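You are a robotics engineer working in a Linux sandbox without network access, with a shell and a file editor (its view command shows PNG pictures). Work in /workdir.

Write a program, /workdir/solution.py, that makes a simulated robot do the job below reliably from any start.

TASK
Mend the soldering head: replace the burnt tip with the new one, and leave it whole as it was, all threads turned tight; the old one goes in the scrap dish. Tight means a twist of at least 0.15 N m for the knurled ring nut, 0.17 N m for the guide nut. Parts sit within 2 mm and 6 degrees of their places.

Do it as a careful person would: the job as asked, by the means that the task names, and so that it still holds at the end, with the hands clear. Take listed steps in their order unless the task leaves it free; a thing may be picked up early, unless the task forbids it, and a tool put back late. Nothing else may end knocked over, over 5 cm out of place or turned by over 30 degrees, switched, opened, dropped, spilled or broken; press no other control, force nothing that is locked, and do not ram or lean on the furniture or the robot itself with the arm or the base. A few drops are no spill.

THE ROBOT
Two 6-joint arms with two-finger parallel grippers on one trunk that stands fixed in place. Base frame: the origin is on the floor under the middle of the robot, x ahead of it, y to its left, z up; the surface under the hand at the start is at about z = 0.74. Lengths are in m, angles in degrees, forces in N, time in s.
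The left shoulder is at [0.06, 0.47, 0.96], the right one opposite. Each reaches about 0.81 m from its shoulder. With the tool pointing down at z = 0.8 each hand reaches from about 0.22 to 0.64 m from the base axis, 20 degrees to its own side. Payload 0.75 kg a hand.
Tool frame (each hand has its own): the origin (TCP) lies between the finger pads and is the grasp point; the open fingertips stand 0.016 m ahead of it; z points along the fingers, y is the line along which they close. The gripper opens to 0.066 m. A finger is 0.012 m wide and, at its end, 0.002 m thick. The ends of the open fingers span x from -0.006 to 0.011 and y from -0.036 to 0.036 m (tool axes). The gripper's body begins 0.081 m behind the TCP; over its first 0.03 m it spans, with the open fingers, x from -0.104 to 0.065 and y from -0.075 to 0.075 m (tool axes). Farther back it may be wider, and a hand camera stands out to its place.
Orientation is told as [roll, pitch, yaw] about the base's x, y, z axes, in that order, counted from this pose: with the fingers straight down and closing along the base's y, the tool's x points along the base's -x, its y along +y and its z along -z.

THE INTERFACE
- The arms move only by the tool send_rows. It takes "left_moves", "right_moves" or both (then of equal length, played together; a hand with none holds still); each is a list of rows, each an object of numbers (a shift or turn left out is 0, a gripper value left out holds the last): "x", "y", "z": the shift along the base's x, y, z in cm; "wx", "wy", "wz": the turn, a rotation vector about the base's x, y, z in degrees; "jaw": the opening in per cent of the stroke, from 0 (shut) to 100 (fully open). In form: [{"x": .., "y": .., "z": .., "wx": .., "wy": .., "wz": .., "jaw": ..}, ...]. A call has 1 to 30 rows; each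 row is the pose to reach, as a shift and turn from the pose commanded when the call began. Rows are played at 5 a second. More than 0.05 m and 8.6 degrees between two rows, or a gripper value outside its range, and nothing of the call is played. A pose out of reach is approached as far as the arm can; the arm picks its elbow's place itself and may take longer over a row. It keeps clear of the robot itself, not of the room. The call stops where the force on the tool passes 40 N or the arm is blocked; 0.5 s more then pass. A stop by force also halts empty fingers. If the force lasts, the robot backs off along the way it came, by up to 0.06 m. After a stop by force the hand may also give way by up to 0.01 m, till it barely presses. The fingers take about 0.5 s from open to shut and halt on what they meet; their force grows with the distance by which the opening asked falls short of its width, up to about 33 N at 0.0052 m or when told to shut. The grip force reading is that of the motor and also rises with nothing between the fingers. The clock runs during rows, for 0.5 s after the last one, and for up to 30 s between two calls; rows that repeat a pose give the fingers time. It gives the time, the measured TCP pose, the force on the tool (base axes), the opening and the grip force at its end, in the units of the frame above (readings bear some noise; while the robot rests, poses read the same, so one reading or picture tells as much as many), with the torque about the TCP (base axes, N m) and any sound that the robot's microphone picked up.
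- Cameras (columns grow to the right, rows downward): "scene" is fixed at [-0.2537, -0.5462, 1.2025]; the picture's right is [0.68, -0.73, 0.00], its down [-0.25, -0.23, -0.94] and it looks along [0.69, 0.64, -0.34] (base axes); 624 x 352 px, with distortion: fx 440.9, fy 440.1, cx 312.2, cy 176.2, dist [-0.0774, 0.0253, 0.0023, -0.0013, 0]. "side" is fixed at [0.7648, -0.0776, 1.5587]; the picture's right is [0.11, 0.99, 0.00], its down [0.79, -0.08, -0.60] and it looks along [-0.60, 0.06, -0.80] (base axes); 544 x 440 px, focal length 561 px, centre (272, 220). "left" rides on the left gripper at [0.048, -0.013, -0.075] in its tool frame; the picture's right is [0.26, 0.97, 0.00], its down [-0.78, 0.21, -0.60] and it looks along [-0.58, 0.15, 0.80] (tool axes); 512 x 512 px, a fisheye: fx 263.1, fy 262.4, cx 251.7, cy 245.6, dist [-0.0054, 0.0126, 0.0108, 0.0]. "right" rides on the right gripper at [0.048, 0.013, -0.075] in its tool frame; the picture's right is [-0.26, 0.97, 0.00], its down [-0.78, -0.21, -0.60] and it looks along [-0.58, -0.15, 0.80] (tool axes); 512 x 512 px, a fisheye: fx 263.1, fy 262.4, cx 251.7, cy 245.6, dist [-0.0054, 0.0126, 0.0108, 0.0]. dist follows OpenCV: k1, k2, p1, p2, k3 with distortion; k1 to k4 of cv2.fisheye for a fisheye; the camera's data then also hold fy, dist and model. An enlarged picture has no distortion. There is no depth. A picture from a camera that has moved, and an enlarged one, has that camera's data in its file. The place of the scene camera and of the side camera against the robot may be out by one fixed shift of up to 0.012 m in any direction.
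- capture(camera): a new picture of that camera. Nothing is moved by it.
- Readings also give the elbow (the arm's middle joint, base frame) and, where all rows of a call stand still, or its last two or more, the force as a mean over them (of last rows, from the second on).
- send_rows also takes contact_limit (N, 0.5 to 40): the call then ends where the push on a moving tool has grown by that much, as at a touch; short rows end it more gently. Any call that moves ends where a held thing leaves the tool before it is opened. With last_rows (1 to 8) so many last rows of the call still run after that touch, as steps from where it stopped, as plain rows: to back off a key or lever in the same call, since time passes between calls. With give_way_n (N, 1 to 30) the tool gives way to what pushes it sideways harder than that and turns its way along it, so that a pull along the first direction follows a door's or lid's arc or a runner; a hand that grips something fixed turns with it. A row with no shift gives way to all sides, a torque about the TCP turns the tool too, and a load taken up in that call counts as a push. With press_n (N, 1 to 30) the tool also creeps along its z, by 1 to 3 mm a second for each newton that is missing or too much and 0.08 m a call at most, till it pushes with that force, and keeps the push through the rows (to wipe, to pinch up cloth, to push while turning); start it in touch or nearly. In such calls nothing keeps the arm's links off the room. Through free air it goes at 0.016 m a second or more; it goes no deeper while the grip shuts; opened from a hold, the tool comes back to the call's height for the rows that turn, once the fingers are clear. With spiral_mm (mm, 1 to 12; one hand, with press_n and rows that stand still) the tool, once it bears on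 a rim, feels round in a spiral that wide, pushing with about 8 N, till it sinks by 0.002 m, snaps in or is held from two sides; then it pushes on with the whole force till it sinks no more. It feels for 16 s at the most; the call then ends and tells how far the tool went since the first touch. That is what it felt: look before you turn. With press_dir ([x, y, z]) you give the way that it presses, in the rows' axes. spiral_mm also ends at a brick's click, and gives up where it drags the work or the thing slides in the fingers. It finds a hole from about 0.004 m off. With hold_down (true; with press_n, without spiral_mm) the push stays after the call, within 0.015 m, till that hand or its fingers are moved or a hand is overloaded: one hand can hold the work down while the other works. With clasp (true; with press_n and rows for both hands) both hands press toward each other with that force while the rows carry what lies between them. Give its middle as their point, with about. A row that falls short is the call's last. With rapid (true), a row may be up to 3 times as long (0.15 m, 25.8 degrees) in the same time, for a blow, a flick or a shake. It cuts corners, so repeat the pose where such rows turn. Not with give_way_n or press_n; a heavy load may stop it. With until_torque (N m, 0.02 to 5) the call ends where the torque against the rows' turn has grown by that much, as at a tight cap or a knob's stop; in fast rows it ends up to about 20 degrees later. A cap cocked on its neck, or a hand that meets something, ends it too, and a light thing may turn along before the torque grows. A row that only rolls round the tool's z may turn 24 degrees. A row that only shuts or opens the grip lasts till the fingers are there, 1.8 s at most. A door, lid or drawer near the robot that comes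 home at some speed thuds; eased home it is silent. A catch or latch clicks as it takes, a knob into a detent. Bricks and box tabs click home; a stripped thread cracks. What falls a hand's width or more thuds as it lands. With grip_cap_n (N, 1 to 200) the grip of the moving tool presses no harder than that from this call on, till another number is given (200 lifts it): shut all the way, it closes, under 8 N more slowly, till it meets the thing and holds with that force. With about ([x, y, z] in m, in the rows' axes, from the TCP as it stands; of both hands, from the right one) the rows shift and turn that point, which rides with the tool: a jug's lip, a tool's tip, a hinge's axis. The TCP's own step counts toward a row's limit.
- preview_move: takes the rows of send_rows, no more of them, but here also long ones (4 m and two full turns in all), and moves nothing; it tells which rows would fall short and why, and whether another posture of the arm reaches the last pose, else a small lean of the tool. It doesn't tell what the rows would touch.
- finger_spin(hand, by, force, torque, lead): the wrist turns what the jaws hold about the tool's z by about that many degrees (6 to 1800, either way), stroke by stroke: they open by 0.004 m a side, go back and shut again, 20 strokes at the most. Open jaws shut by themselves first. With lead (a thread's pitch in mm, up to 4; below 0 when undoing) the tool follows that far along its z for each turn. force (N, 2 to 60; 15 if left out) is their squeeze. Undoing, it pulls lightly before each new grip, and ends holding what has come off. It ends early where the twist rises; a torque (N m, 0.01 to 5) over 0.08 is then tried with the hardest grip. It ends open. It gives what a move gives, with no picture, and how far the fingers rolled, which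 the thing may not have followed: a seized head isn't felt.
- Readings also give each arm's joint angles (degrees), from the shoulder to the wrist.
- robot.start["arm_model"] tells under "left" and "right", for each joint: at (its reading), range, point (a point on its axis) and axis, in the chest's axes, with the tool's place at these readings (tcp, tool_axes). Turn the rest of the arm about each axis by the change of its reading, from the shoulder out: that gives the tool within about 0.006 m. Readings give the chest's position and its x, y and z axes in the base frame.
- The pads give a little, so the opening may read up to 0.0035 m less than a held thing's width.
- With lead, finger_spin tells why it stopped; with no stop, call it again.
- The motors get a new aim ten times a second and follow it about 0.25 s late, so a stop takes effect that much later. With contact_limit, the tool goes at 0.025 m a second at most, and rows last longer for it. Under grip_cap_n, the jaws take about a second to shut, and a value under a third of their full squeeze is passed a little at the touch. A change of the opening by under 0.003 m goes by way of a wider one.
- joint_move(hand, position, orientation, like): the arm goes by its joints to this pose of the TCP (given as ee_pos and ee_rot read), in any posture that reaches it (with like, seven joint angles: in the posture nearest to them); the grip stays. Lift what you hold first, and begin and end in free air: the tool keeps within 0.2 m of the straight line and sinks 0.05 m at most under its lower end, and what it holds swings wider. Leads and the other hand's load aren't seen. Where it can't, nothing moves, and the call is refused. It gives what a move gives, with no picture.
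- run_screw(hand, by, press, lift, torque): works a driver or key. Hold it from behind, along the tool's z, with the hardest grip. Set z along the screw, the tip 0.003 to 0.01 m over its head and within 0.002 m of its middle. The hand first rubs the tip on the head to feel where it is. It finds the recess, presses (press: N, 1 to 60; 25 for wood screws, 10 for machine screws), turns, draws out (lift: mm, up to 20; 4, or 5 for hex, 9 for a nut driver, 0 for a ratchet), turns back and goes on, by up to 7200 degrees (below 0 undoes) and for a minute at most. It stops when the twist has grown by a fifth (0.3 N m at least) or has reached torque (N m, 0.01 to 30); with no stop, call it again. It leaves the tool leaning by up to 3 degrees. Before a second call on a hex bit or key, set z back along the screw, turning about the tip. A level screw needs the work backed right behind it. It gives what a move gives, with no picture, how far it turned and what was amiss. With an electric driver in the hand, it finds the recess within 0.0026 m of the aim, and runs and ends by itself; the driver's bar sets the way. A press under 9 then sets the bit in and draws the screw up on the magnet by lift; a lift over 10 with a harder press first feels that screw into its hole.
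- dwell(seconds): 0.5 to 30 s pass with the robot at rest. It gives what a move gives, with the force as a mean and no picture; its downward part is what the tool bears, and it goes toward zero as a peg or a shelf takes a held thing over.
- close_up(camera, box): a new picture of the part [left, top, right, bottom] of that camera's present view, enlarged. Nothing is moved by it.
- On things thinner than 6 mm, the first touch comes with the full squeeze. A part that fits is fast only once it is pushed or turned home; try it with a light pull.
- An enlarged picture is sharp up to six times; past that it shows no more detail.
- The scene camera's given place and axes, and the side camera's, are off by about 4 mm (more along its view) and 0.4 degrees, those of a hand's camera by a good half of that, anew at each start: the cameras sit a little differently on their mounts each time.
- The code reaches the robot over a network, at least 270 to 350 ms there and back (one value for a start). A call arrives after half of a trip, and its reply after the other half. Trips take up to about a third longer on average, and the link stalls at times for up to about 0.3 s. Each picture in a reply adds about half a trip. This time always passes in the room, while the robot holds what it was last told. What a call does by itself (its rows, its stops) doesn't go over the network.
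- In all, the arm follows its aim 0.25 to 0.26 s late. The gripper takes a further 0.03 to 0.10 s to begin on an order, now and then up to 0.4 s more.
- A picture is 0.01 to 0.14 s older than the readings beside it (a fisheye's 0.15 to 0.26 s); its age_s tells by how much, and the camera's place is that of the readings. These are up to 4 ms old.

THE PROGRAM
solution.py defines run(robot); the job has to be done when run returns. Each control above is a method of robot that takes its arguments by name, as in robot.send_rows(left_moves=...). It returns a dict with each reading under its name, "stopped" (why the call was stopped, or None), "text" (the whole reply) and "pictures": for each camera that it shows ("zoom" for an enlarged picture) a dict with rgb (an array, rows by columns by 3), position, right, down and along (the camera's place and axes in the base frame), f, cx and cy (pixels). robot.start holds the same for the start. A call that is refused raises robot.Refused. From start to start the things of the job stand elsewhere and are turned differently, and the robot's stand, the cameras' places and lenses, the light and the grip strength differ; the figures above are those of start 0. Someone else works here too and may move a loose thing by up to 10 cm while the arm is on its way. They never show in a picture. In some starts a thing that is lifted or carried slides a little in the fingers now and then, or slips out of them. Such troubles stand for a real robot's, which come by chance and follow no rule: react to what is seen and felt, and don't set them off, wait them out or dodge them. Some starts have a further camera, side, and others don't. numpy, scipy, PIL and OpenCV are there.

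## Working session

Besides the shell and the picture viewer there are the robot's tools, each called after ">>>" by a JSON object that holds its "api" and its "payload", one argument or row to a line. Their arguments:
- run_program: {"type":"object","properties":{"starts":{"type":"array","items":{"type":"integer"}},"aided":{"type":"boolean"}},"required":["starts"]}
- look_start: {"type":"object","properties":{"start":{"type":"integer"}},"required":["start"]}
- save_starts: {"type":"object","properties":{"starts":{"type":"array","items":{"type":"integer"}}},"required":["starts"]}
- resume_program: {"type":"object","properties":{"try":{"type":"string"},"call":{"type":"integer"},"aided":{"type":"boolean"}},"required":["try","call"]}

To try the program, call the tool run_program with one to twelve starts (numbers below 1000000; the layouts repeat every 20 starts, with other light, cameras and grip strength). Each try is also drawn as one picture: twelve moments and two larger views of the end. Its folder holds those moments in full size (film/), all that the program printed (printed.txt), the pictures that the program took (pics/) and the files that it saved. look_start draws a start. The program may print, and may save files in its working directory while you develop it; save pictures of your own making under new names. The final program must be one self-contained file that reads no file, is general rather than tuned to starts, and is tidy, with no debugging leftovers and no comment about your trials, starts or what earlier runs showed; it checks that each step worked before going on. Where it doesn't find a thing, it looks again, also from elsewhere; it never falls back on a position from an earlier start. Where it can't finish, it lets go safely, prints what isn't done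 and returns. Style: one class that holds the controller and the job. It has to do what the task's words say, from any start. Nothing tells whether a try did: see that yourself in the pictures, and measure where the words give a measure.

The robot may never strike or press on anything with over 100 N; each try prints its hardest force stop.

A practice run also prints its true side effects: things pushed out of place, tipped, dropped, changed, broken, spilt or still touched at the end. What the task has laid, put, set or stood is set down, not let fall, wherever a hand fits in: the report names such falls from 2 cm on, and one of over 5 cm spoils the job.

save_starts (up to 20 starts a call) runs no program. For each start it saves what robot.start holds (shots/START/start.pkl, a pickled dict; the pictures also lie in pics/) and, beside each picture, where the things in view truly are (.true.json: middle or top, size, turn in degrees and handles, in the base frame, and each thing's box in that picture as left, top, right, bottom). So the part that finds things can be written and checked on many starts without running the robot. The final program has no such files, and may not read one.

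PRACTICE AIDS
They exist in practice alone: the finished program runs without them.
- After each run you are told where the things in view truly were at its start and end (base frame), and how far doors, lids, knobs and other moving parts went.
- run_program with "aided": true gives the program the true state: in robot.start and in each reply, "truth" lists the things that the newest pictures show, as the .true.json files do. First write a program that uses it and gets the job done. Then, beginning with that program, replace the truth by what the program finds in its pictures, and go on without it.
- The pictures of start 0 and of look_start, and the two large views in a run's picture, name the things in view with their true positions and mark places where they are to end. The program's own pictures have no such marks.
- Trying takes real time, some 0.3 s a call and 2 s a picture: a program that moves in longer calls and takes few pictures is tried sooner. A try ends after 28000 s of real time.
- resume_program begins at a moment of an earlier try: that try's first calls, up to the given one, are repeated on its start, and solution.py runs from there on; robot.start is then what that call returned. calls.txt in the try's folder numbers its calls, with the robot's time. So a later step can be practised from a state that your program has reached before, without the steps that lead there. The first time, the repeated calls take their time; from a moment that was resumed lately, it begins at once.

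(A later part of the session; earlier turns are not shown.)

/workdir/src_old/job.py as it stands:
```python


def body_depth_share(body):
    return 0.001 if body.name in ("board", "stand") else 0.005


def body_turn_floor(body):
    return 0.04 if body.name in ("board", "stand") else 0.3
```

```bash
cd /workdir; sed -n 1,340p src/job.py
```

```text
    # ------------------------------------------------------------ finding things

    def find_kit(self, view, first):
        """Searches the table in front of the robot for the board with the stand on it."""
        back = inverse(self.where(view.arm.camera))
        kit = Record(solids=BOARD + STAND, middle=self.board.middle)
        places = [pose(at, heading * EZ) for at in lattice((300, 400, 500), range(-100, 301, 100))
                  for heading in range(-8, 9, 4)]
        fits = search(view, back, places, 100, 6, (6.0, 6, 6, 3, 3, 2), kit,
                      [(back @ self.where(view.arm), fingers(view.arm.gap, -70))])
        if not fits or fits[0].agreement < 0.48 or fits[0].points < 300:
            return False
        if first:
            found = inverse(back) @ fits[0].place
            level = pose(apply(found, kit.middle) * [1, 1, 0], heading_of(found) * EZ)
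            self.assume(self.board, None, level, (30, 30, 2, 0, 0, 6))
        return self.observe(view, self.stand, fits[0].place) and self.observe(view, self.board)

    def find_dish(self, view):
        """Finds the dish by its colour, then by its outline."""
        board = self.where(self.board)
        patch = red_patch(view, inverse(self.where(view.arm.camera)) @ board, np.array([0, -150, BOARD_TOP + 14]))
        if patch is None or not (88 < patch.sides[0] < 125 and 62 < patch.sides[1] < 95):
            return False
        on_board = clearance(patch.place[None, :3, 3] - 18 * EZ, BOARD[:1])[0] < 15
        level = raised(patch.place, (BOARD_TOP if on_board else TABLE_TOP) - patch.place[2, 3])
        self.assume(self.dish, self.board, level, (5, 5, 0.3, 0.3, 0.3, 4))
        self.observe(view, self.dish)
        return True

    def not_red_in_dish(self, view, *sought):
        """The points of the dish's mouth that are in sight and yet do not look red."""
        mouth = apply(inverse(self.where(view.arm.camera)) @ self.where(self.dish), DISH_MOUTH)
        seen = in_sight(view, mouth, self.in_the_way(view, self.dish, *sought))
        return DISH_MOUTH[seen[~looks_red(view, project(view, mouth[seen]))]]

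    def find_in_dish(self, view, tip):
        """Looks into the dish, from right over it, for a patch of a tip's size."""
        eye = apply(inverse(self.where(self.dish)), self.where(view.arm.camera)[:3, 3])
        patch = self.not_red_in_dish(view, tip) if np.linalg.norm(eye[:2]) < 130 and self.find_dish(view) else ()
        if not 0.035 < len(patch) / len(DISH_MOUTH) < 0.16:
            return False
        lying = resting(patch.mean(0), 4, 0, tip.falls[0]) @ pose(-tip.middle)
        self.expect(tip, self.board, self.dish.place @ lying, (5, 5, 1, 1, 1, 45))
        return True

    def floor_under(self, spot):
        """Height of what a small thing would rest on at this spot of the board's frame."""
        column = lattice([spot[0]], [spot[1]], np.arange(TABLE_TOP, 762.1, 0.2))
        floors = (np.eye(4), BOARD), (self.stand.place, STAND[:1]), (self.dish.place, DISH[:1])
        inside = [clearance(apply(inverse(place), column), solids) < 0.05 for place, solids in floors]
        return column[np.any(inside, axis=0), 2].max(initial=TABLE_TOP)

    def with_rider(self, part):
        """A part, and the ring nut if that rides on it."""
        return [each for each in self.parts if part in (each, each.parent)]

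    def expect(self, part, parent, place, spread):
        """Takes a part to be at a place; a ring nut that rides on it has sunk onto the floor or its thread."""
        self.assume(part, parent, place, spread)
        for nut in self.parts:
            if nut.parent is part:
                on_thread = inverse(part.home) @ raised(nut.home, nut.thread)
                self.assume(nut, part, on_thread if parent is self.stand else np.eye(4), (0.3, 0.3, 0.5, 0.5, 0.5, 0))

    def find_seated(self, whole, part):
        """Looks for a part at the places where it can be caught upright."""
        seats = [(self.stand, raised(part.home, lift)) for lift in (part.thread, *part.ledges[1:])]
        if part is self.new_tip:
            seats.append((self.board, NEW_TIP_SEAT))
        if part is self.old_tip:
            seats.append((self.sleeve.parent, self.sleeve.place))
        for parent, place in seats:
            self.expect(part, parent, place, (0.7, 0.7, 1.5, 3, 3, 6 if part.headings else 0))
            if self.inspect(whole, part, CERTAIN):
                return True
        return False

    def find_fallen(self, whole, part, around):
        """Searches a square of the floor, around a spot of the board's frame, for a part at rest."""
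        tiles = around + lattice(range(-45, 46, 30), range(-45, 46, 30))
        tiles = tiles[tiles[:, 0] < LEAFLET_FRONT]
        if not len(tiles):
            return False
        view = self.enlarged(whole, apply(self.where(self.board), around), 230)
        back, bodies = inverse(self.where(view.arm.camera)) @ self.where(self.board), self.with_rider(part)
        others = self.in_the_way(view, *bodies)
        overlook(view, others)
        places = []
        for spot in tiles:
            floor = self.floor_under(spot)
            places += [resting(spot, floor, heading, rest) for rest in (UPRIGHT, *part.falls)
                       for heading in (range(0, 360, 9) if rest[0] % 180 or part.headings else (0,))]
        body = Record(solids=[solid for each in bodies for solid in each.solids], middle=part.middle)
        for fit in search(view, back, places, 30, 2, (2, 2, 1.5, 1.5, 1.5, 4), body, others)[:3]:
            place = inverse(back) @ fit.place
            axis = apply(raised(place, 2), np.linspace(4, part.height - 4, 5)[:, None] * EZ)
            free = self.room_for(part, axis, (self.board, self.stand, self.dish, *self.parts)) > 3
            if fit.agreement > 0.4 and free and axis[:, 0].mean() < LEAFLET_FRONT:
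                self.expect(part, self.board, place, (1.5, 1.5, 2, 3, 3, 2))
                if self.inspect(whole, part, CERTAIN):
                    return True
        return False

    def find_part(self, whole, part):
        """Searches a view for a part, from under the hand outward."""
        under = apply(inverse(self.where(self.board)), self.where(whole.arm)[:3, 3]) * [1, 1, 0] + BOARD_TOP * EZ
        squares = sorted(lattice((-120, 0, 120), (-120, 0, 120)), key=np.linalg.norm)
        return (part is self.old_tip and self.find_in_dish(whole, part) or self.find_seated(whole, part)
                or any(self.find_fallen(whole, part, under + shift) for shift in squares))

    def look_around(self, point, found):
        """Takes a hand to a point, and to places about it, till `found(arm)` is true."""
        for shift in ((0, 0, 0), (-30, -140, 0), (-30, 140, 0), (-110, 0, 0), (70, -70, 0), (70, 70, 0), (0, -260, 0)):
            choices = []
            for arm in [arm for arm in self.arms if arm.load] or self.arms:
                outward = bearing(point + shift - arm.chain.points[0])
                goal = self.leant(arm, self.overhead(arm, pose(point + shift, pointing(outward))))
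                if lean_of(goal) < 30 and self.joints_for(arm, goal) is not None:
                    choices.append((self.strain(arm, goal) + 0.5 * arm.parked, arm, goal))
            if choices:
                _, arm, goal = min(choices, key=lambda choice: choice[0])
                self.travel(arm, goal)
                if not arm.load:
                    self.set_gap(arm, STROKE)
                if found(arm):
                    return True
        return False

    def find_again(self, thing):
        """Looks for the dish or a part, beginning over the place where it was last known to be."""
        find = self.find_dish if thing is self.dish else lambda view: self.find_part(view, thing)
        parent, place = thing.parent, thing.place
        if not self.look_around(apply(self.where(thing), thing.middle), lambda arm: find(self.look(arm))):
            self.assume(thing, parent, place, (3, 3, 3, 3, 3, 3))
            raise Trouble(f"the {thing.name} was not found", thing)

    def survey(self):
        """Calibrates the hand cameras by the fingers, and finds the kit and the dish."""
        views, over_table = [], np.array([380.0, 20, 1010])
        for arm in self.arms:
            view = self.noted(arm, self.robot.start["pictures"][arm.name])
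            self.observe(self.enlarged(view, apply(self.where(arm), (5, 0, 5)), 98), arm)
            if self.find_kit(view, not views):
                views.insert(0, view)
        if not views and not self.look_around(over_table, lambda arm: self.find_kit(self.picture(arm), True)):
            raise Trouble("the soldering head was not found")
        if not any(self.find_dish(view) for view in views):
            self.dish.place = pose((0, -210, TABLE_TOP))
            self.find_again(self.dish)

    # ------------------------------------------------------------ choosing arms, grips and places

    def strain(self, arm, goal, lift=0.0, spare=0.0):
        """How awkward a tool pose is for an arm; infinite if it, or a lift from it, leaves no reach to spare."""
        if lean_of(goal) > 66 or abs(goal[2, 1]) > 0.56:
            return math.inf
        reach = self.wrist_from_shoulder(arm, goal)
        stretch = max(np.linalg.norm(reach), np.linalg.norm(reach + lift * EZ))
        if stretch > LONGEST_REACH - spare:
            return math.inf
        roll = wrap(heading_of(goal) + 180 - bearing(reach))
        return (roll / 120) ** 2 + lean_of(goal) / 6 + 10 * abs(goal[2, 1]) + max(stretch - 540, 0) / 100

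    def gaps_for(self, part, grip):
        """Finger gaps on a part and round it, for a tool pose in its frame."""
        return np.array([part.width, part.opening]) + part.oblong * (abs(grip[1, 1]) > 0.7)

    def crowding(self, goal, part, gap):
        """How short of room the open hand is, handling a part at this tool pose: 0 is roomy, 1 just fits."""
        things = [(self.where(thing), thing.solids) for thing in (self.board, self.stand, self.dish, *self.parts)
                  if thing not in self.with_rider(part)] + [(self.where(self.board), SURROUNDINGS)]
        worst = 0.0
        for points, beside, below, leeway in ((GRIPPER_BODY, 12, 6, 5), (finger_points(gap), 3, 0, 2.4)):
            points = apply(raised(goal, beside - below), points)
            least = min(clearance(apply(inverse(place), points), solids).min() for place, solids in things)
            worst = max(worst, (beside - least) / leeway)
        return worst

    def off_floor(self, goal, width):
        """A tool pose, raised if need be so that the fingertips, shut on a part, stay just off the floor."""
        tips = apply(inverse(self.where(self.board)) @ goal, finger_points(width + 2))
        return raised(goal, max(self.floor_under(tips[tips[:, 2].argmin()]) + 0.5 - tips[:, 2].min(), 0))

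    def easiest(self, arm, part, grip, places, lift):
        """Least cost, and the place among several that has it, of handling a part with this arm and grip."""
        spare, fits = (0, 1.4) if arm.load else (4, 1.0)
        strains, best = [self.strain(arm, place @ grip, lift, spare) for place in places], (math.inf, None)
        width, opening = self.gaps_for(part, grip)
        for index in np.argsort(strains):
            if strains[index] >= best[0]:
                break
            goal = self.off_floor(places[index] @ grip, width)
            crowding = self.crowding(goal, part, opening) if goal[2, 3] < (places[index] @ grip)[2, 3] + 9 else math.inf
            cost = strains[index] + 12 * crowding
            if crowding < fits and cost < best[0] and self.joints_for(arm, goal) is not None:
                best = cost, places[index]
        return best

    def grip_on(self, part, heading, lean=0.0, shift=(0, 0, 0)):
        """Tool pose in a part's frame; a nut is held on the axis of the wrist's roll."""
        return pose(part.hold + shift, pointing(heading, lean)) @ pose((0 if part.thread else -3, 0, -8))

    def takes(self, part, place):
        """The ways to take a part that rests at a base pose."""
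        if tilt_of(place) < 25:
            grips = [self.grip_on(part, heading, lean) for heading in part.headings or (0,) for lean in LEANS]
        else:
            grips = [self.grip_on(part, heading, lean, shift) for heading in ((0, 180) if part.headings else (0,))
                     for lean in range(-180, 180, 6) for shift in part.shifts]
        starts = [place] if part.headings else spun(place)
        ways = [(arm, grip, *self.easiest(arm, part, grip, starts, part.ledges[0] + 8))
                for arm in self.arms for grip in grips]
        return [Record(arm=arm, grip=grip, cost=cost, start=start) for arm, grip, cost, start in ways if cost < math.inf]

    def best_take(self, part, takes, site):
        """The best of the ways to take a part with which it can also be put at a site, else None."""
        spots, best = [self.where(site.frame) @ place for place in site.places], (math.inf, None)
        for take in sorted(takes, key=lambda take: take.cost):
            if take.cost < best[0]:
                cost = take.cost + self.easiest(take.arm, part, take.grip, spots, site.entry + 8)[0]
                best = (cost, take) if cost < best[0] else best
        return best[1]

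    def plan_turning(self, nut, way):
        """Arm, and its tool pose in the stand's frame, from which a nut's strokes begin (way 1 undoes)."""
        stand, choices = self.where(self.stand), []
        for arm in self.arms:
            for stance in nut.stances:
                goal = self.leant(arm, stand @ nut.home @ self.grip_on(nut, stance))
                choices.append((self.strain(arm, goal), arm, goal))
        for _, arm, goal in sorted(choices, key=lambda choice: choice[0]):
            joints = self.joints_for(arm, goal)
            if joints is not None and abs(joints[5]) + nut.stroke / 2 < 168 and lean_of(goal) < 10:
                return arm, inverse(stand) @ goal @ pose(turn=way * nut.stroke / 2 * EZ)
        raise Trouble(f"no arm can turn the {nut.name}")

    def room_for(self, part, points, things):
        """Distance from points of the board's frame to the nearest of some things, a part itself aside."""
        points = apply(self.where(self.board), points)
        return min(clearance(apply(inverse(self.where(thing)), points), thing.solids).min()
                   for thing in things if thing not in self.with_rider(part))

    def room_aside(self, part, place):
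        """How far the axis of a part, at a place of the board's frame, is from the loose things."""
        axis = apply(place, lattice((0,), (0, part.hold[1]), np.linspace(5, part.height, 4)))
        return self.room_for(part, axis, (self.stand, self.dish, *self.parts))

    def shelves(self, part, rest=UPRIGHT, heading=0):
        """Sites on the board, a part's own first, that are free for it to be set down at."""
        sites = []
        for spot in dict.fromkeys((part.shelf, *SPARE_SHELVES)):
            place = resting(spot, self.floor_under(spot), heading, rest)
            if rest is UPRIGHT:
                places = [place] if part.headings else spun(place)
            else:
                places = spun(place @ pose(-part.middle), (0, 180))
            if self.room_aside(part, places[0]) > 18:
                sites.append(Record(frame=self.board, places=places, ledges=(), across=2.0, play=5,
                                    entry=9 * (len(self.with_rider(part)) - 1)))
        return sites

    def stopovers(self, part, wanted):
        """Where a part can wait for a new grip, upright or lying, so that it can be brought on from there."""
        rest = UPRIGHT if part.headings else part.falls[0]
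        turned = [site for heading in (180, 135, 225, 90, 270, 45, 315) for site in self.shelves(part, rest, heading)]
        for site in self.shelves(part) + turned:
            takes = self.takes(part, self.where(self.board) @ site.places[0])
            if any(self.best_take(part, takes, onward) for onward in wanted):
                yield site

    # ------------------------------------------------------------ getting there

    def overhead(self, arm, goal):
        """Tool pose over `goal` at which the hand and its load pass over the kit."""
        points = np.r_[finger_points(arm.gap), GRIPPER_BODY]
        if arm.load:
            points = np.r_[points, apply(arm.load.place, lattice((-12, 12), (-12, 12), (-9, arm.load.height)))]
        return raised(goal, max(OVERHEAD - apply(goal, points)[:, 2].min(), 0))

    def rise(self, arm):
        self.regain_aim(arm)
        above = self.overhead(arm, self.where(arm))
        if above[2, 3] > self.where(arm)[2, 3] + 6:
            self.glide(arm, above, 130)

    def park(self, arm):
        if not arm.parked:
            self.rise(arm)
            self.swing_to(arm, PARKED)
            arm.parked = True

    def travel(self, arm, goal):
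        """Takes the hand, above everything, to the place over `goal`; the other arm makes way."""
        for other in self.arms:
            if other is not arm:
                self.park(other)
        arm.parked = False
        self.rise(arm)
        self.sweep(arm, self.overhead(arm, goal))

    def reach_round(self, arm, part, goal):
        """Brings the open fingers round a part; `goal()` tells the tool pose as it is known by now."""
        hover, opening = part.height - part.hold[2] + 17, self.gaps_for(part, inverse(self.where(part)) @ goal())[1]
        self.travel(arm, goal())
        self.look(arm)
        self.glide(arm, raised(goal(), hover), 130, max(opening, 25))
        if not self.inspect(self.look(arm), part):
            raise Trouble(f"the {part.name} is not where it was", part)
        self.settle(arm, self.leant(arm, raised(goal(), hover - 3)), 1.5, height=5)
        self.glide(arm, goal(), 40, opening)
        self.settle(arm, goal(), 0.6)

    # ------------------------------------------------------------ carrying

    def lose(self, arm):
        part, arm.load = arm.load, None
        self.attach(part, self.board)
        raise Trouble(f"the {part.name} left the fingers", part)

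    def take(self, part, arm, grip):
        """Grips a part and draws it off its seat."""
        width, opening = self.gaps_for(part, grip)
        self.reach_round(arm, part, lambda: self.off_floor(self.where(part) @ grip, width))
        self.set_gap(arm, 0, part.squeeze)
        if abs(arm.gap - width) > 2:
            self.set_gap(arm, opening)
            raise Trouble(f"the fingers did not close on the {part.name}", part)
        seat = part.parent
        self.attach(part, arm)
        self.loosen(part, (0.4, 0.4, 0.4, 1, 1.5, 1), self.where(arm) @ pose(8 * EZ))
        arm.load, start = part, self.where(arm)
        if self.ring_nut.parent is part:
            self.assume(self.ring_nut, part, inverse(part.home) @ self.ring_nut.home, (0.2, 0.2, 0.2, 1.5, 1.5, 0))
        self.glide(arm, raised(start, 12), 30)
        if arm.force[2] < -7:
            self.glide(arm, start, 30, free=False)
            self.let_go(arm, seat)
            raise Trouble(f"the {part.name} is stuck")
```

```bash
cd /workdir; sed -n 340,670p src/job.py; cat src/main.py
```

```text
            raise Trouble(f"the {part.name} is stuck")
        self.glide(arm, raised(start, max(part.ledges[0] + 8, 22)), 60)

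    def let_go(self, arm, support):
        part, arm.load = arm.load, None
        opening = self.gaps_for(part, inverse(part.place))[1]
        self.attach(part, support)
        self.set_gap(arm, opening)

    def look_at(self, arm, site):
        """Looks at the kit, and makes sure of the dish if that is the site."""
        view = self.look(arm)
        if site.frame is self.dish:
            self.loosen(self.dish, (2, 2, 0.5, 1, 1, 2))
            outlined = self.observe(view, self.dish)
            if len(self.not_red_in_dish(view)) > (0.2 if outlined else 0.065) * len(DISH_MOUTH):
                raise Trouble("the scrap dish is not where it was", self.dish)
        return view

    def line_up(self, arm, goal, site):
        """Holds the load at `goal()`, by pictures of both the load and the site."""
        part = arm.load
        for _ in range(3):
            self.loosen(part, (0.3, 0.05, 1.0, 0.2, 1.5, 0.2), self.where(arm) @ pose(8 * EZ))
            whole = self.look_at(arm, site)
            if not self.inspect(whole, part):
                self.loosen(part, (3, 0.3, 5, 1, 8, 1), self.where(arm) @ pose(8 * EZ))
                self.inspect(whole, part)
            far = self.miss(arm, goal(), part.place[:3, 3])
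            self.settle(arm, goal(), site.across, part.place[:3, 3])
            if np.linalg.norm(far[:2]) < 5 and np.linalg.norm(far[3:]) < 3:
                return

    def slide_on(self, arm, goal, site):
        """Lowers the load past its ledges; tells whether it got down.

        Where it catches, it is slid back over the middle, still pressing, and then feels round in a spiral.
        """
        foot = arm.load.place[:3, 3]
        height = lambda: -self.miss(arm, goal(0), foot)[2]
        for ledge in site.ledges:
            if height() > ledge - 2.5:
                self.glide(arm, goal(max(ledge - 7, -1.5)), 25, free=False)
            if height() > ledge - 2.5:
                centred = self.joints_for(arm, goal(height()), arm.joints)
                self.send(arm, [] if centred is None else [arm.aim + centred - arm.joints])
            if height() > ledge - 2.5:
                self.send(arm, [arm.aim] * 3, press_n=4, spiral_mm=3, press_dir=[0, 0, -1])
                self.regain_aim(arm)
                self.loosen(self.stand, (0.5, 0.5, 0, 0, 0, 0.3))
            if height() > ledge - 2.5 or np.linalg.norm(self.miss(arm, goal(0), foot)[:2]) > 5:
                return False
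        for depth in (1.5, 2.5):
            if height() > 0.8:
                self.glide(arm, goal(-depth), 35, free=False)
        return height() < site.play

    def put(self, arm, site, spot):
        """Sets the load down at a spot of a site."""
        part = arm.load
        goal = lambda lift: raised(self.where(site.frame) @ spot, lift) @ inverse(part.place)
        self.travel(arm, goal(site.entry + 10))
        self.look_at(arm, site)
        self.glide(arm, goal(site.entry + 10), 130)
        self.line_up(arm, lambda: goal(site.entry + 4), site)
        if not self.slide_on(arm, goal, site):
            self.glide(arm, raised(self.where(arm), 35), 40)
            raise Trouble(f"the {part.name} does not go on")
        self.let_go(arm, self.stand if site.frame is self.stand else self.board)
        self.glide(arm, raised(self.where(arm), 35), 60)

    def see_resting(self, arm, part):
        """Makes sure that a part which was set down on a floor has come to rest there."""
        foot, floor = part.place[:3, 3], self.floor_under(apply(part.place, part.middle))
        if tilt_of(part.place) < 15:
            place = resting(foot, floor, heading_of(part.place), UPRIGHT)
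            self.expect(part, self.board, place, (1.5, 1.5, 0.5, 0.5, 0.5, 1.5 if part.headings else 0))
        else:
            place = resting(foot, floor, bearing(part.place[:3, 2]), part.falls[0])
            self.expect(part, self.board, place, (4, 4, 1, 1.5, 1.5, 8))
        whole = self.look(arm)
        for each in self.with_rider(part)[::-1]:
            if not self.inspect(whole, each):
                raise Trouble(f"the {each.name} is not seen where it was set down", each)

    def carry(self, part, wanted):
        """Brings a part to the first site that it can reach, if need be by stopovers; tells the arm."""
        for _ in range(4):
            sites = itertools.chain(wanted, self.stopovers(part, wanted))
            if part.parent not in self.arms:
                takes = self.takes(part, self.where(part))
                take = takes and next(filter(None, (self.best_take(part, takes, site) for site in sites)), None)
                if not take:
                    raise Trouble(f"no arm can take the {part.name}")
                self.spin(part, take.start)
                self.take(part, take.arm, take.grip)
            arm = part.parent
            for index, site in enumerate(itertools.chain(wanted, self.stopovers(part, wanted))):
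                spots = [self.where(site.frame) @ place for place in site.places]
                spot = self.easiest(arm, part, inverse(part.place), spots, site.entry + 4)[1]
                if spot is not None:
                    break
            else:
                raise Trouble(f"the {part.name} cannot be put down as it is held")
            self.put(arm, site, inverse(self.where(site.frame)) @ spot)
            if site.frame is not self.stand:
                self.see_resting(arm, part)
            if index < len(wanted):
                return arm
        raise Trouble(f"no grip on the {part.name} serves")

    def stands_aside(self, part):
        return part.parent is self.board and tilt_of(part.place) < 10 and self.room_aside(part, part.place) > 12

    def shelve(self, part):
        """Stands a part on the board, out of the way."""
        if not self.stands_aside(part):
            self.carry(part, self.shelves(part))

    def bare_tip(self):
        """Takes the sleeve off; should the tip come along inside, it is bared where the two were set down."""
        self.shelve(self.sleeve)
        tip, arm = self.old_tip, next(arm for arm in self.arms if not arm.parked)
        parent, place = tip.parent, tip.place
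        self.assume(tip, self.board, self.sleeve.place, (0.4, 0.4, 1, 1, 1, 0))
        if self.inspect(self.look(arm), tip, CERTAIN):
            raise Trouble("the burnt tip came along in the sleeve")
        self.assume(tip, parent, place, (0.2, 0.2, 0.1, 0, 0, 0) if parent is self.stand else (2, 2, 0.3, 0.5, 0.5, 0))

    def in_dish(self, part):
        middle = apply(inverse(self.where(self.dish)) @ self.where(part), part.middle)
        return part.parent is self.board and (np.abs(middle) < (47, 32, 25)).all()

    def scrap(self, part):
        """Lays a tip in the dish, leaning far over with its foot on the floor."""
        self.shelve(self.sleeve)
        sites = []
        for tilt, askew in ((60, 45), (45, 60), (45, 90), (30, 90)):
            lying = pose((-22, 0, 2 + 6.1 * math.sin(math.radians(tilt))), tilt * EY)
            places = [pose(turn=turn * EZ) @ lying @ pose(turn=side * EZ) for side in (0, 180) for end in (0, 180)
                      for turn in range(end - askew, end + askew + 1, 15)]
            sites.append(Record(frame=self.dish, places=places, ledges=(), across=3.0, entry=16, play=9))
        if not self.in_dish(part):
            self.carry(part, sites)
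        if not self.in_dish(part):
            raise Trouble(f"the {part.name} is not in the dish")

    def seated(self, part):
        return part.parent is self.stand and self.risen(part) < part.thread + 2.5

    def fit(self, part):
        """Puts a part on the head; a nut is left at the start of its thread."""
        place = raised(part.home, part.thread)
        if not self.seated(part):
            site = Record(frame=self.stand, places=[place] if part.headings else spun(place), ledges=part.ledges,
                          across=1.0 if part is self.sleeve else 0.45, entry=part.ledges[0], play=2.5)
            arm = self.carry(part, [site])
            self.expect(part, self.stand, place, (0.3, 0.3, 2.0, 0.7, 0.7, 0.5 if part.headings else 0))
            self.loosen(self.stand, (0.5, 0.5, 0, 0, 0, 0.3))
            if not (self.inspect(self.look(arm), part) and self.seated(part)):
                raise Trouble(f"the {part.name} does not sit on the head", part)
        self.expect(part, self.stand, place, (0.2, 0.2, 0.3, 0.3, 0.3, 0))
        if self.ring_nut.parent is part:
            self.attach(self.ring_nut, self.stand)

    # ------------------------------------------------------------ threads

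    def risen(self, part):
        """Height of a part on the head over its seat."""
        return part.place[2, 3] - part.home[2, 3]

    def spin_nut(self, arm, nut, way, strokes):
        """Strokes that each grip, roll, let go and roll back; the nut is expected to follow its thread."""
        start, end = arm.aim, arm.aim + way * nut.stroke * arm.undoing
        together = 30 // (4 + 2 * math.ceil(nut.stroke / 23.5))
        for done in range(0, strokes, together):
            count = min(together, strokes - done)
            stop = self.send(arm, [start, end, end, end, start, start] * count, ([0] * 3 + [nut.opening] * 3) * count)
            if stop:
                raise Trouble(f"turning the {nut.name} was {stop}")

    def follow_nut(self, arm, nut, stance, turn):
        """After a turn (degrees, undoing): sees how high the nut is, and centres the hand on it again."""
        height = np.clip(self.risen(nut) + turn / 360 * nut.pitch, 0, nut.thread)
        nut.place = raised(nut.place, height - self.risen(nut))
        self.loosen(nut, (0.05, 0.05, 0.1 + abs(turn) / 720, 0, 0, 0))
        self.loosen(self.stand, (1, 1, 0, 0, 0, 0.7))
        self.inspect(self.look(arm), nut)
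        self.settle(arm, self.where(self.stand) @ stance, 0.7, height=1.8)

    def unscrew(self, nut):
        """Turns a nut till it rests loose on the start of its thread."""
        arm, stance = self.plan_turning(nut, 1)
        self.reach_round(arm, nut, lambda: self.where(self.stand) @ stance)
        start = arm.aim
        self.send(arm, [start + angle * arm.undoing for angle in (0, 2, 6, 12, 20, 30, 40, 40, 40, 0, 0)],
                  [0] * 8 + [nut.opening] * 3)
        turned, strokes = 40, math.ceil(400 / nut.stroke)
        needed = 360 * (nut.thread - self.risen(nut)) / nut.pitch + 150
        while turned < needed or self.risen(nut) < nut.thread - 1:
            if turned > needed + 1800:
                raise Trouble(f"the {nut.name} does not come off")
            count = min(strokes, math.ceil((needed - turned) / nut.stroke)) if turned < needed else strokes
            self.spin_nut(arm, nut, 1, count)
            self.follow_nut(arm, nut, stance, count * nut.stroke)
            turned += count * nut.stroke
        self.assume(nut, self.stand, raised(nut.home, nut.thread), (0.2, 0.2, 0.3, 0, 0, 0))
        if nut is self.ring_nut:
            self.attach(nut, self.sleeve)

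    def twist(self, arm):
        """Torque that resists tightening."""
        return -arm.torque @ self.where(arm)[:3, 2]

    def feel_stroke(self, arm, nut):
        """One tightening stroke that stops at a rise of the twist; tells whether there was one."""
        start = arm.aim
        self.set_gap(arm, 0)
        angles = np.linspace(0, nut.stroke, nut.stroke // 12 + 1)[1:]
        stop = self.send(arm, [start - angle * arm.undoing for angle in angles], until_torque=SNUG)
        felt, back = stop is not None or self.twist(arm) > SNUG + 0.04, arm.aim + (start - arm.aim) * ROLL
        self.send(arm, [arm.aim, back, back], [nut.opening] * 3)
        self.regain_aim(arm)
        return felt

    def draw_tight(self, arm, nut):
        """Small steps till the twist stays at TIGHT; tells whether it got there."""
        start, twists = arm.aim, [0.0]
        self.set_gap(arm, 0)
        tight = False
        while not tight and len(twists) < 16:
            self.send(arm, [arm.aim - 4 * arm.undoing] * 2)
            twists.append(self.twist(arm))
            tight = np.mean(sorted(twists)[-2:]) > TIGHT
        self.send(arm, [arm.aim, start, start], [nut.opening] * 3)
        return tight

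    def screw_tight(self, nut):
        """Runs a nut down its thread and draws it tight."""
        if not self.seated(nut):
            self.fit(nut)
        arm, stance = self.plan_turning(nut, -1)
        self.reach_round(arm, nut, lambda: self.where(self.stand) @ stance)
        free_run = 360 * (min(self.risen(nut), nut.thread) / nut.pitch - 0.8)
        turned, strokes = 0, math.ceil(400 / nut.stroke)
        while turned < 4300:
            count = min(strokes, int((free_run - turned) / nut.stroke))
            felt = False
            if turned and count > 0:
                self.spin_nut(arm, nut, -1, count)
            else:
                count = 0
                while not felt and count < (strokes if turned else 1):
                    felt, count = self.feel_stroke(arm, nut), count + 1
            turned += count * nut.stroke
            if turned > nut.stroke or felt:
                self.follow_nut(arm, nut, stance, -count * nut.stroke)
            if felt and self.risen(nut) < 1.5 and self.draw_tight(arm, nut):
                self.assume(nut, self.stand, nut.home, (0.2, 0.2, 0.1, 0, 0, 0))
                self.loosen(self.stand, (1, 1, 0, 0, 0, 1))
                return
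        raise Trouble(f"the {nut.name} does not get tight")

    # ------------------------------------------------------------ the job

    def steps(self):
        return [
            ("find the kit", self.survey),
            ("unscrew the guide nut", lambda: self.unscrew(self.guide_nut)),
            ("take off the guide nut", lambda: self.shelve(self.guide_nut)),
            ("take off the wire guide", lambda: self.shelve(self.guide)),
            ("unscrew the ring nut", lambda: self.unscrew(self.ring_nut)),
            ("take off the sleeve and the ring nut", self.bare_tip),
            ("scrap the burnt tip", lambda: self.scrap(self.old_tip)),
            ("fit the new tip", lambda: self.fit(self.new_tip)),
            ("fit the sleeve and the ring nut", lambda: self.fit(self.sleeve)),
            ("tighten the ring nut", lambda: self.screw_tight(self.ring_nut)),
            ("fit the wire guide", lambda: self.fit(self.guide)),
            ("fit the guide nut", lambda: self.fit(self.guide_nut)),
            ("tighten the guide nut", lambda: self.screw_tight(self.guide_nut)),
        ]

    def attempt(self, name, step):
        """Tries a step several times, first finding again whatever went missing."""
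        missing, searches = None, 0
        for _ in range(6):
            try:
                if missing:
                    searches += 1
                    self.find_again(missing)
                missing, searches = None, 0
                step()
                return True
            except (Trouble, self.robot.Refused, np.linalg.LinAlgError) as trouble:
                print(f"{name}: {trouble}")
                missing = getattr(trouble, "missing", None) or missing
                if searches > 1:
                    break
        return False

    def withdraw(self):
        """Sets down whatever is still held, and takes both hands away from the work."""
        for arm in self.arms:
            if arm.load and not self.attempt(f"set down the {arm.load.name}", lambda part=arm.load: self.shelve(part)):
                self.attempt("lower the hand", lambda: self.lower_load(arm))
        for arm in self.arms:
            self.attempt("take the hand away", lambda: self.park(arm))

    def lower_load(self, arm):
        """Lets go of a load as soon as it touches whatever is under it."""
        if arm.load:
            self.regain_aim(arm)
            rows = [{"z": -1.0 * step} for step in range(1, 26)]
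            self.sense(self.robot.send_rows(**{f"{arm.name}_moves": rows}, contact_limit=8))
            arm.aim, arm.aim_known = arm.joints, False
            self.let_go(arm, self.board)

    def run(self):
        undone = []
        for name, step in self.steps():
            tip_astray = undone == ["scrap the burnt tip"] and self.old_tip.parent is self.board
            if (undone and not tip_astray) or not self.attempt(name, step):
                undone.append(name)
        self.withdraw()
        print("Not done: " + "; ".join(undone) if undone else "The head is whole again with its new tip.")


def run(robot):
    SolderingHeadRepair(robot).run()
```

```bash
cd /workdir; cat src/geom.py src/kin.py src/kit.py
```

```text
import itertools
import math
from types import SimpleNamespace as Record

import cv2
import numpy as np
from scipy.linalg import block_diag
from scipy.spatial.transform import Rotation

# Lengths are in mm, angles in degrees unless named otherwise; a pose is a 4 x 4 matrix.
EX, EY, EZ = np.eye(3)


# ---------------------------------------------------------------- poses

def unit(v):
    return v / np.maximum(np.linalg.norm(v, axis=-1, keepdims=True), 1e-12)


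def pose(place=(0, 0, 0), turn=(0, 0, 0)):
    """Pose from a position and a rotation vector (or matrix)."""
    m = np.eye(4)
    turn = np.array(turn, float)
    m[:3, :3] = turn if turn.ndim == 2 else cv2.Rodrigues(np.radians(turn))[0]
    m[:3, 3] = place
    return m


def inverse(m):
    return pose(-m[:3, :3].T @ m[:3, 3], m[:3, :3].T)


def apply(m, points):
    return np.asarray(points, float) @ m[:3, :3].T + m[:3, 3]


def turn_of(m):
    return Rotation.from_matrix(m[:3, :3]).as_rotvec(degrees=True)


def about(point, turn, shift=(0, 0, 0)):
    """Turn about a point, then shift."""
    m = pose(turn=turn)
    m[:3, 3] = np.add(point, shift) - m[:3, :3] @ np.asarray(point, float)
    return m


def difference(a, b):
    """Shift and turn that lead from pose a to pose b."""
    return np.r_[b[:3, 3] - a[:3, 3], turn_of(b @ inverse(a))]


def offset(a, b, pivot):
    """Shift of the pivot and turn that lead from pose a to pose b, in a's own axes."""
    step = inverse(a) @ b
    return np.r_[apply(step, pivot) - pivot, turn_of(step)]


def adjoint(m):
    """Turns a small shift and turn, told in the axes of a pose, into those of its parent."""
    axes = m[:3, :3]
    return np.block([[axes, np.radians(np.cross(m[:3, 3], axes.T).T)], [np.zeros((3, 3)), axes]])


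def stepped(place, steps, pivot):
    """Copies of a pose, each shifted and turned about the pivot by one of the steps (own axes)."""
    moves = np.tile(np.eye(4), (len(steps), 1, 1))
    moves[:, :3, :3] = Rotation.from_rotvec(steps[:, 3:], degrees=True).as_matrix()
    moves[:, :3, 3] = pivot + steps[:, :3] - moves[:, :3, :3] @ pivot
    return place @ moves


def spun(place, angles=range(0, 360, 15)):
    """Copies of a pose, turned about its own z axis."""
    return [place @ pose(turn=angle * EZ) for angle in angles]


def raised(place, lift):
    return pose(lift * EZ) @ place


def between(a, b, share):
    way = difference(a, b) * share
    return about(a[:3, 3], way[3:], way[:3]) @ a


def eased(count):
    """Shares of a way, in about that many steps, that set off and end softly."""
    count = max(math.ceil(count), 1)
    return 0.5 - 0.5 * np.cos(np.pi * np.arange(1, count + 1) / count)


def swing(a, b):
    """Shortest turn that takes direction a to direction b."""
    axis = np.cross(unit(a), unit(b))
    return unit(axis) * math.degrees(math.atan2(np.linalg.norm(axis), unit(a) @ unit(b)))


def lean_of(m):
    """Angle between the z axis of a pose and straight down."""
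    return 180 - tilt_of(m)


def tilt_of(m):
    """Angle between the z axis of a pose and straight up."""
    return math.degrees(math.acos(max(-1.0, min(m[2, 2], 1.0))))


def bearing(v):
    return math.degrees(math.atan2(v[1], v[0]))


def heading_of(m):
    return bearing(m[:3, 0])


def wrap(angle):
    return (angle + 180.0) % 360.0 - 180.0


# ---------------------------------------------------------------- solids and their outlines

def box(x, y, z, bevel=0.0, top=None, creases=True):
    """Block with the given spans; `top` gives other x and y spans for its upper face."""
    spans = np.array([(x, y), top or (x, y)], float) + [bevel, -bevel]
    heights = (z[0] + bevel, z[1] - bevel)
    corners = np.array([[[(spans[k, 0, i], spans[k, 1, j], heights[k]) for k in (0, 1)]
                         for j in (0, 1)] for i in (0, 1)])
    faces = np.array([np.take(corners, side, axis).reshape(4, 3) for axis in range(3) for side in (0, 1)])
    normals = unit(np.cross(faces[:, 3] - faces[:, 0], faces[:, 2] - faces[:, 1]))
    normals *= np.sign(((faces[:, 0] - corners.mean((0, 1, 2))) * normals).sum(1))[:, None]
    edges, sides = [], []
    for axis in range(3):
        first, second = (k for k in range(3) if k != axis)
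        for a in (0, 1):
            for b in (0, 1):
                edges.append(np.moveaxis(corners, axis, 2)[a, b])
                sides.append((2 * first + a, 2 * second + b))
    return Record(kind="box", frame=np.eye(4), normals=normals, levels=(faces[:, 0] * normals).sum(1),
                  edges=np.array(edges), sides=np.array(sides), bevel=bevel,
                  creases=creases and not bevel)


def lathe(profile, rims=(), at=(0, 0, 0), axis=EZ):
    """Turned solid: profile and rims are (radius, height) pairs; rims are its visible circles."""
    return Record(kind="lathe", frame=pose(at, swing(EZ, np.array(axis, float))),
                  profile=np.array(profile, float).reshape(-1, 2), rims=rims)


def rod(a, b, radius):
    span = np.subtract(b, a)
    return lathe([(radius, 0), (radius, np.linalg.norm(span))], at=a, axis=span)


def box_lines(solid, eye):
    """Edges of a block that face the eye; of a rounded one only its contour."""
    facing = (solid.normals @ eye > solid.levels)[solid.sides].sum(1)
    shown = (facing == 1) | ((facing == 2) & solid.creases)
    edges = solid.edges[shown]
    out = unit(np.cross(edges[:, 1] - edges[:, 0], eye - edges[:, 0]))
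    out *= np.sign((out * solid.normals[solid.sides[shown]].sum(1)).sum(1))[:, None]
    return list(edges + solid.bevel * out[:, None])


def lathe_lines(solid, eye):
    """Contour lines and rim circles of a turned solid."""
    lines = []
    reach, facing = math.hypot(eye[0], eye[1]), math.atan2(eye[1], eye[0])
    for (r0, z0), (r1, z1) in zip(solid.profile, solid.profile[1:]):
        if z1 - z0 < 0.7:
            continue
        cosine = (r0 + (r1 - r0) * (eye[2] - z0) / (z1 - z0)) / max(reach, 1e-6)
        if abs(cosine) < 1:
            for side in (-1, 1):
                angle = facing + side * math.acos(cosine)
                c, s = math.cos(angle), math.sin(angle)
                lines.append([[r0 * c, r0 * s, z0], [r1 * c, r1 * s, z1]])
    for radius, z in solid.rims:
        angle = np.linspace(0, 2 * np.pi, 49 if radius > 4 else 25)
        radius = radius * 3 / (2 + math.cos(angle[1] / 2))
        ring = np.c_[radius * np.cos(angle), radius * np.sin(angle), np.full(len(angle), z)]
        lines.extend(np.stack([ring[:-1], ring[1:]], axis=1))
    return lines


def lines_of(solids, eye):
    """Line pieces (n x 2 x 3) that the solids show to the eye."""
    lines = []
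    for solid in solids:
        seen_from = apply(inverse(solid.frame), eye)
        own = (box_lines if solid.kind == "box" else lathe_lines)(solid, seen_from)
        if own:
            lines.append(apply(solid.frame, own))
    return np.concatenate(lines)


def hidden(points, eye, solids, inset=0.12):
    """Which points have a solid between themselves and the eye."""
    blocked = np.zeros(len(points), bool)
    for solid in solids:
        back = inverse(solid.frame)
        start = apply(back, points)
        ray = apply(back, eye) - start
        ray[np.abs(ray) < 1e-9] = 1e-9
        if solid.kind == "box":
            rate = ray @ solid.normals.T + 1e-9
            t = (solid.levels + 0.55 * solid.bevel - inset - start @ solid.normals.T) / rate
            blocked |= np.where(rate < 0, t, 0).max(1).clip(0) < np.where(rate > 0, t, 1).min(1)
            continue
        for (r0, z0), (r1, z1) in zip(solid.profile, solid.profile[1:]):
            if z1 - z0 <= 2 * inset:
                continue
            t0, t1 = (z0 + inset - start[:, 2]) / ray[:, 2], (z1 - inset - start[:, 2]) / ray[:, 2]
            enter, leave = np.maximum(np.minimum(t0, t1), 0), np.minimum(np.maximum(t0, t1), 1)
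            slope = (r1 - r0) / (z1 - z0)
            radius, growth = r0 - inset + slope * (start[:, 2] - z0), slope * ray[:, 2]
            a = (ray[:, :2] ** 2).sum(1) - growth ** 2
            b = (ray[:, :2] * start[:, :2]).sum(1) - radius * growth
            c = (start[:, :2] ** 2).sum(1) - radius ** 2
            nearest = np.clip(-b / np.where(np.abs(a) < 1e-9, 1e-9, a), enter, leave)
            for t in (enter, nearest, leave):
                blocked |= (enter < leave) & (a * t * t + 2 * b * t + c < 0)
    return blocked


def clearance(points, solids):
    """Lower bound of the distance of each point from the solids."""
    least = np.full(len(points), np.inf)
    for solid in solids:
        own = apply(inverse(solid.frame), points)
        if solid.kind == "box":
            least = np.minimum(least, (own @ solid.normals.T - solid.levels).max(1) - solid.bevel)
            continue
        radius, z = np.hypot(own[:, 0], own[:, 1]), own[:, 2]
        for (r0, z0), (r1, z1) in zip(solid.profile, solid.profile[1:]):
            least = np.minimum(least, np.maximum(radius - max(r0, r1), np.maximum(z0 - z, z - z1)))
    return least


def lattice(xs, ys, zs=(0,)):
    return np.stack(np.meshgrid(xs, ys, zs), -1).reshape(-1, 3).astype(float)


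# ---------------------------------------------------------------- arm geometry

STRAIGHT_ELBOW = 14.0


def chain_of(model, chest):
    """The six moving joints of an arm, with its tool's pose at their given readings."""
    moving = [k for k, axis in enumerate(model["axis"]) if np.any(axis)]
    take = lambda name: np.array(model[name], float)[moving]
    axes = Rotation.from_matrix(np.array(model["tool_axes"]).T).as_matrix()
    return Record(moving=moving, at=take("at"), range=take("range"), axes=unit(take("axis")),
                  points=take("point") * 1000 + chest, tool=pose(np.array(model["tcp"]) * 1000 + chest, axes))


def forward(chain, joints, slopes=False):
    """Tool pose at these joint angles; with `slopes` also its shift and turn per degree."""
    m, columns = np.eye(4), []
    for point, axis, angle in zip(chain.points, chain.axes, joints - chain.at):
        columns.append((apply(m, point), m[:3, :3] @ axis))
        m = m @ about(point, axis * angle)
    m = m @ chain.tool
    if not slopes:
        return m
    points, axes = np.array(columns).transpose(1, 0, 2)
    return m, np.c_[np.radians(np.cross(axes, m[:3, 3] - points)), axes].T


def solve(chain, goal, joints):
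    """Joint angles near `joints` that bring the tool to `goal`, and what is left of the way."""
    weights = np.array([1, 1, 1, 3, 3, 3.0])
    for _ in range(40):
        tool, slopes = forward(chain, joints, True)
        miss, slopes = difference(tool, goal) * weights, slopes * weights[:, None]
        if np.linalg.norm(miss) < 0.005:
            break
        step = np.linalg.solve(slopes.T @ slopes + 0.01 * np.eye(6), slopes.T @ miss)
        joints = joints + step * min(1.0, 15 / max(np.abs(step).max(), 1e-9))
        joints[2] = max(joints[2], STRAIGHT_ELBOW)
    return joints, np.linalg.norm(miss)


# ---------------------------------------------------------------- the kit and the hand
# The board and the stand have their origin on the floor, under the soldering head's axis.

STUD = np.array([0.0, -70.0, 0.0])
HOLDER = np.array([72.0, 165.0, 0.0])
NEW_TIP_BLOCK = np.array([50.0, -180.0, 0.0])
TABLE_TOP, BOARD_TOP = 740.0, 748.0
NEW_TIP_SEAT = pose(NEW_TIP_BLOCK + BOARD_TOP * EZ)
UPRIGHT = (0, 0)
SPARE_SHELVES = ((60, 215), (-28, 125), (-70, -125), (0, -135), (-60, -215), (0, -245), (75, 115))
OVERHEAD = 925.0    # what moves above this height passes over the whole kit


def block_with_hole(at, radius):
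    return [box((at[0] - 20, at[0] + 20), (at[1] - 20, at[1] + 20), (BOARD_TOP, 762)),
            lathe([], [(radius, 762)], at)]


BOARD = [
    box((-109.8, 109.8), (-279.7, 240), (TABLE_TOP, BOARD_TOP), 1.1),
    box((-90.4, 34.4), (110.1, 220.2), (BOARD_TOP, 750.8)),      # pad
    *block_with_hole(HOLDER, 8.3),
    *block_with_hole(NEW_TIP_BLOCK, 6.7),
]
STAND = [
    box((-54, 54), (-83.9, 83.9), (BOARD_TOP, 761.6), 1.0),      # base
    box((-18.95, 18.95), (-24.7, 24.7), (757, 804), 1.25),       # body of the head
    box((19.35, 26.8), (-29.7, 29.7), (761, 775.5)),             # rails
    box((-26.8, -19.35), (-29.7, 29.7), (761, 775.5)),
    box((-7.75, 7.75), (-79.75, -25), (777.7, 793.6)),           # arm and post of the guide
    box((-7.75, 7.75), (-79.75, -46.35), (793, 847.8)),
    lathe([(9, 804), (9, 818), (5.85, 818), (5.85, 830), (5, 830), (5, 832), (2, 832), (2, 856.6), (1.3, 857.4)],
          [(9, 804), (9, 818), (5, 832)]),                       # collar, thread and heater rod
    lathe([(3, 848), (3, 869), (2, 870)], [(3, 848), (2, 870)], STUD),
    lathe([(2, 848), (2, 854.5), (1, 856)], [(2, 848), (1, 856)], (0, -52, 0)),    # dowel pin
]

# Each loose part has its origin in the middle of its foot.
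TIP = [lathe([(6.1, 0.2), (6.1, 1.6), (4.5, 2), (4.5, 44.2), (3.45, 50.6), (0.9, 60)], [(6.1, 0.2)])]
SLEEVE = [lathe([(7.6, 0.2), (7.6, 1.6), (6.2, 2), (6.2, 35.6), (4.8, 36)],
                [(7.6, 0.2), (6.2, 2), (6.2, 35.6), (4.8, 36)])]
RING_NUT = [lathe([(13.1, 0.8), (13.1, 11), (13, 11), (13, 16), (12.5, 16.5)], [(13.1, 0.8), (12.5, 16.5), (6.55, 16.5)])]
GUIDE_NUT = [lathe([(6.9, 0), (6.9, 5.4), (12.5, 5.4), (12.5, 13.5), (11.8, 14)], [(12.5, 5.4), (12.5, 13.5), (3.33, 14.05)])]
WIRE = [(0, 28.8, 34), (0, 28.8, 52.8), (0, 32.8, 56.6), (0, 46.4, 58.4), (0, 66.7, 48.1)]
GUIDE = [box((-9, 9), (-12, 32), (0, 10)), box((-9, 9), (25.7, 32), (9, 34)),
         lathe([], [(2.3, 10)], (0, 18.1, 0)), lathe([], [(3.3, 10)]), *(rod(a, b, 1.6) for a, b in zip(WIRE, WIRE[1:]))]
DISH = [box((-46, 46), (-30, 30), (0, 4), creases=False),
        *(box((-48, 48), (y - 1.8, y + 1.8), (1, 19), 1.0) for y in (-32.5, 32.5)),
        *(box((x - 1.8, x + 1.8), (-32, 32), (1, 19), 1.0) for x in (-48.3, 48.3))]
DISH_MOUTH = lattice(range(-42, 43, 2), range(-26, 27, 2), (18,))
# The table, and the space behind the board in which the leaflet stands.
LEAFLET_FRONT = 125.0
SURROUNDINGS = [box((-900, 900), (-900, 900), (600, TABLE_TOP)),
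                box((LEAFLET_FRONT, 500), (-400, 400), (TABLE_TOP, 1005), top=((284, 500), (-400, 400)))]
# Points on the gripper's body, its camera and the wrist, in the tool frame.
GRIPPER_BODY = np.r_[lattice(np.linspace(-104, 65, 12), np.linspace(-75, 75, 11), (-81, -111)),
                     lattice((35, 62), (-25, 0, 25), (-70,)), lattice((-50, 50), (-50, 50), (-160, -230))]
WRIST = np.array([0.0, 0.0, -200.0])


def resting(spot, floor, heading, rest):
    """Pose of a part on a level floor; `rest` is the tilt of its axis and the height of its origin."""
    return pose((spot[0], spot[1], floor + rest[1]), heading * EZ) @ pose(turn=rest[0] * EY)


def fingers(gap, back=-25.0):
    """The two finger wedges in the tool frame, from their tips to `back`."""
    share = (16 - back) / 41
    x = (-1.9 - 14.6 * share, 8.0 + 7.9 * share)
    y = np.array([-0.1 + 4.1 * share, 1.7 + 18.7 * share]) + gap / 2
    return [box(x, side * y, (back, 16), top=((-1.9, 8.0), side * (gap / 2 + np.array([-0.1, 1.7]))), creases=False)
            for side in (1, -1)]


def finger_points(gap):
    edges = np.concatenate([finger.edges for finger in fingers(gap, -80)])
    return np.linspace(edges[:, 0], edges[:, 1], 13).reshape(-1, 3)


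def pointing(heading, lean=0.0):
    """Tool axes with the fingers down, closing across `heading` and leaning out along it."""
    return (pose(turn=heading * EZ) @ pose(turn=-lean * EY))[:3, :3] @ np.diag([-1.0, 1.0, -1.0])
```

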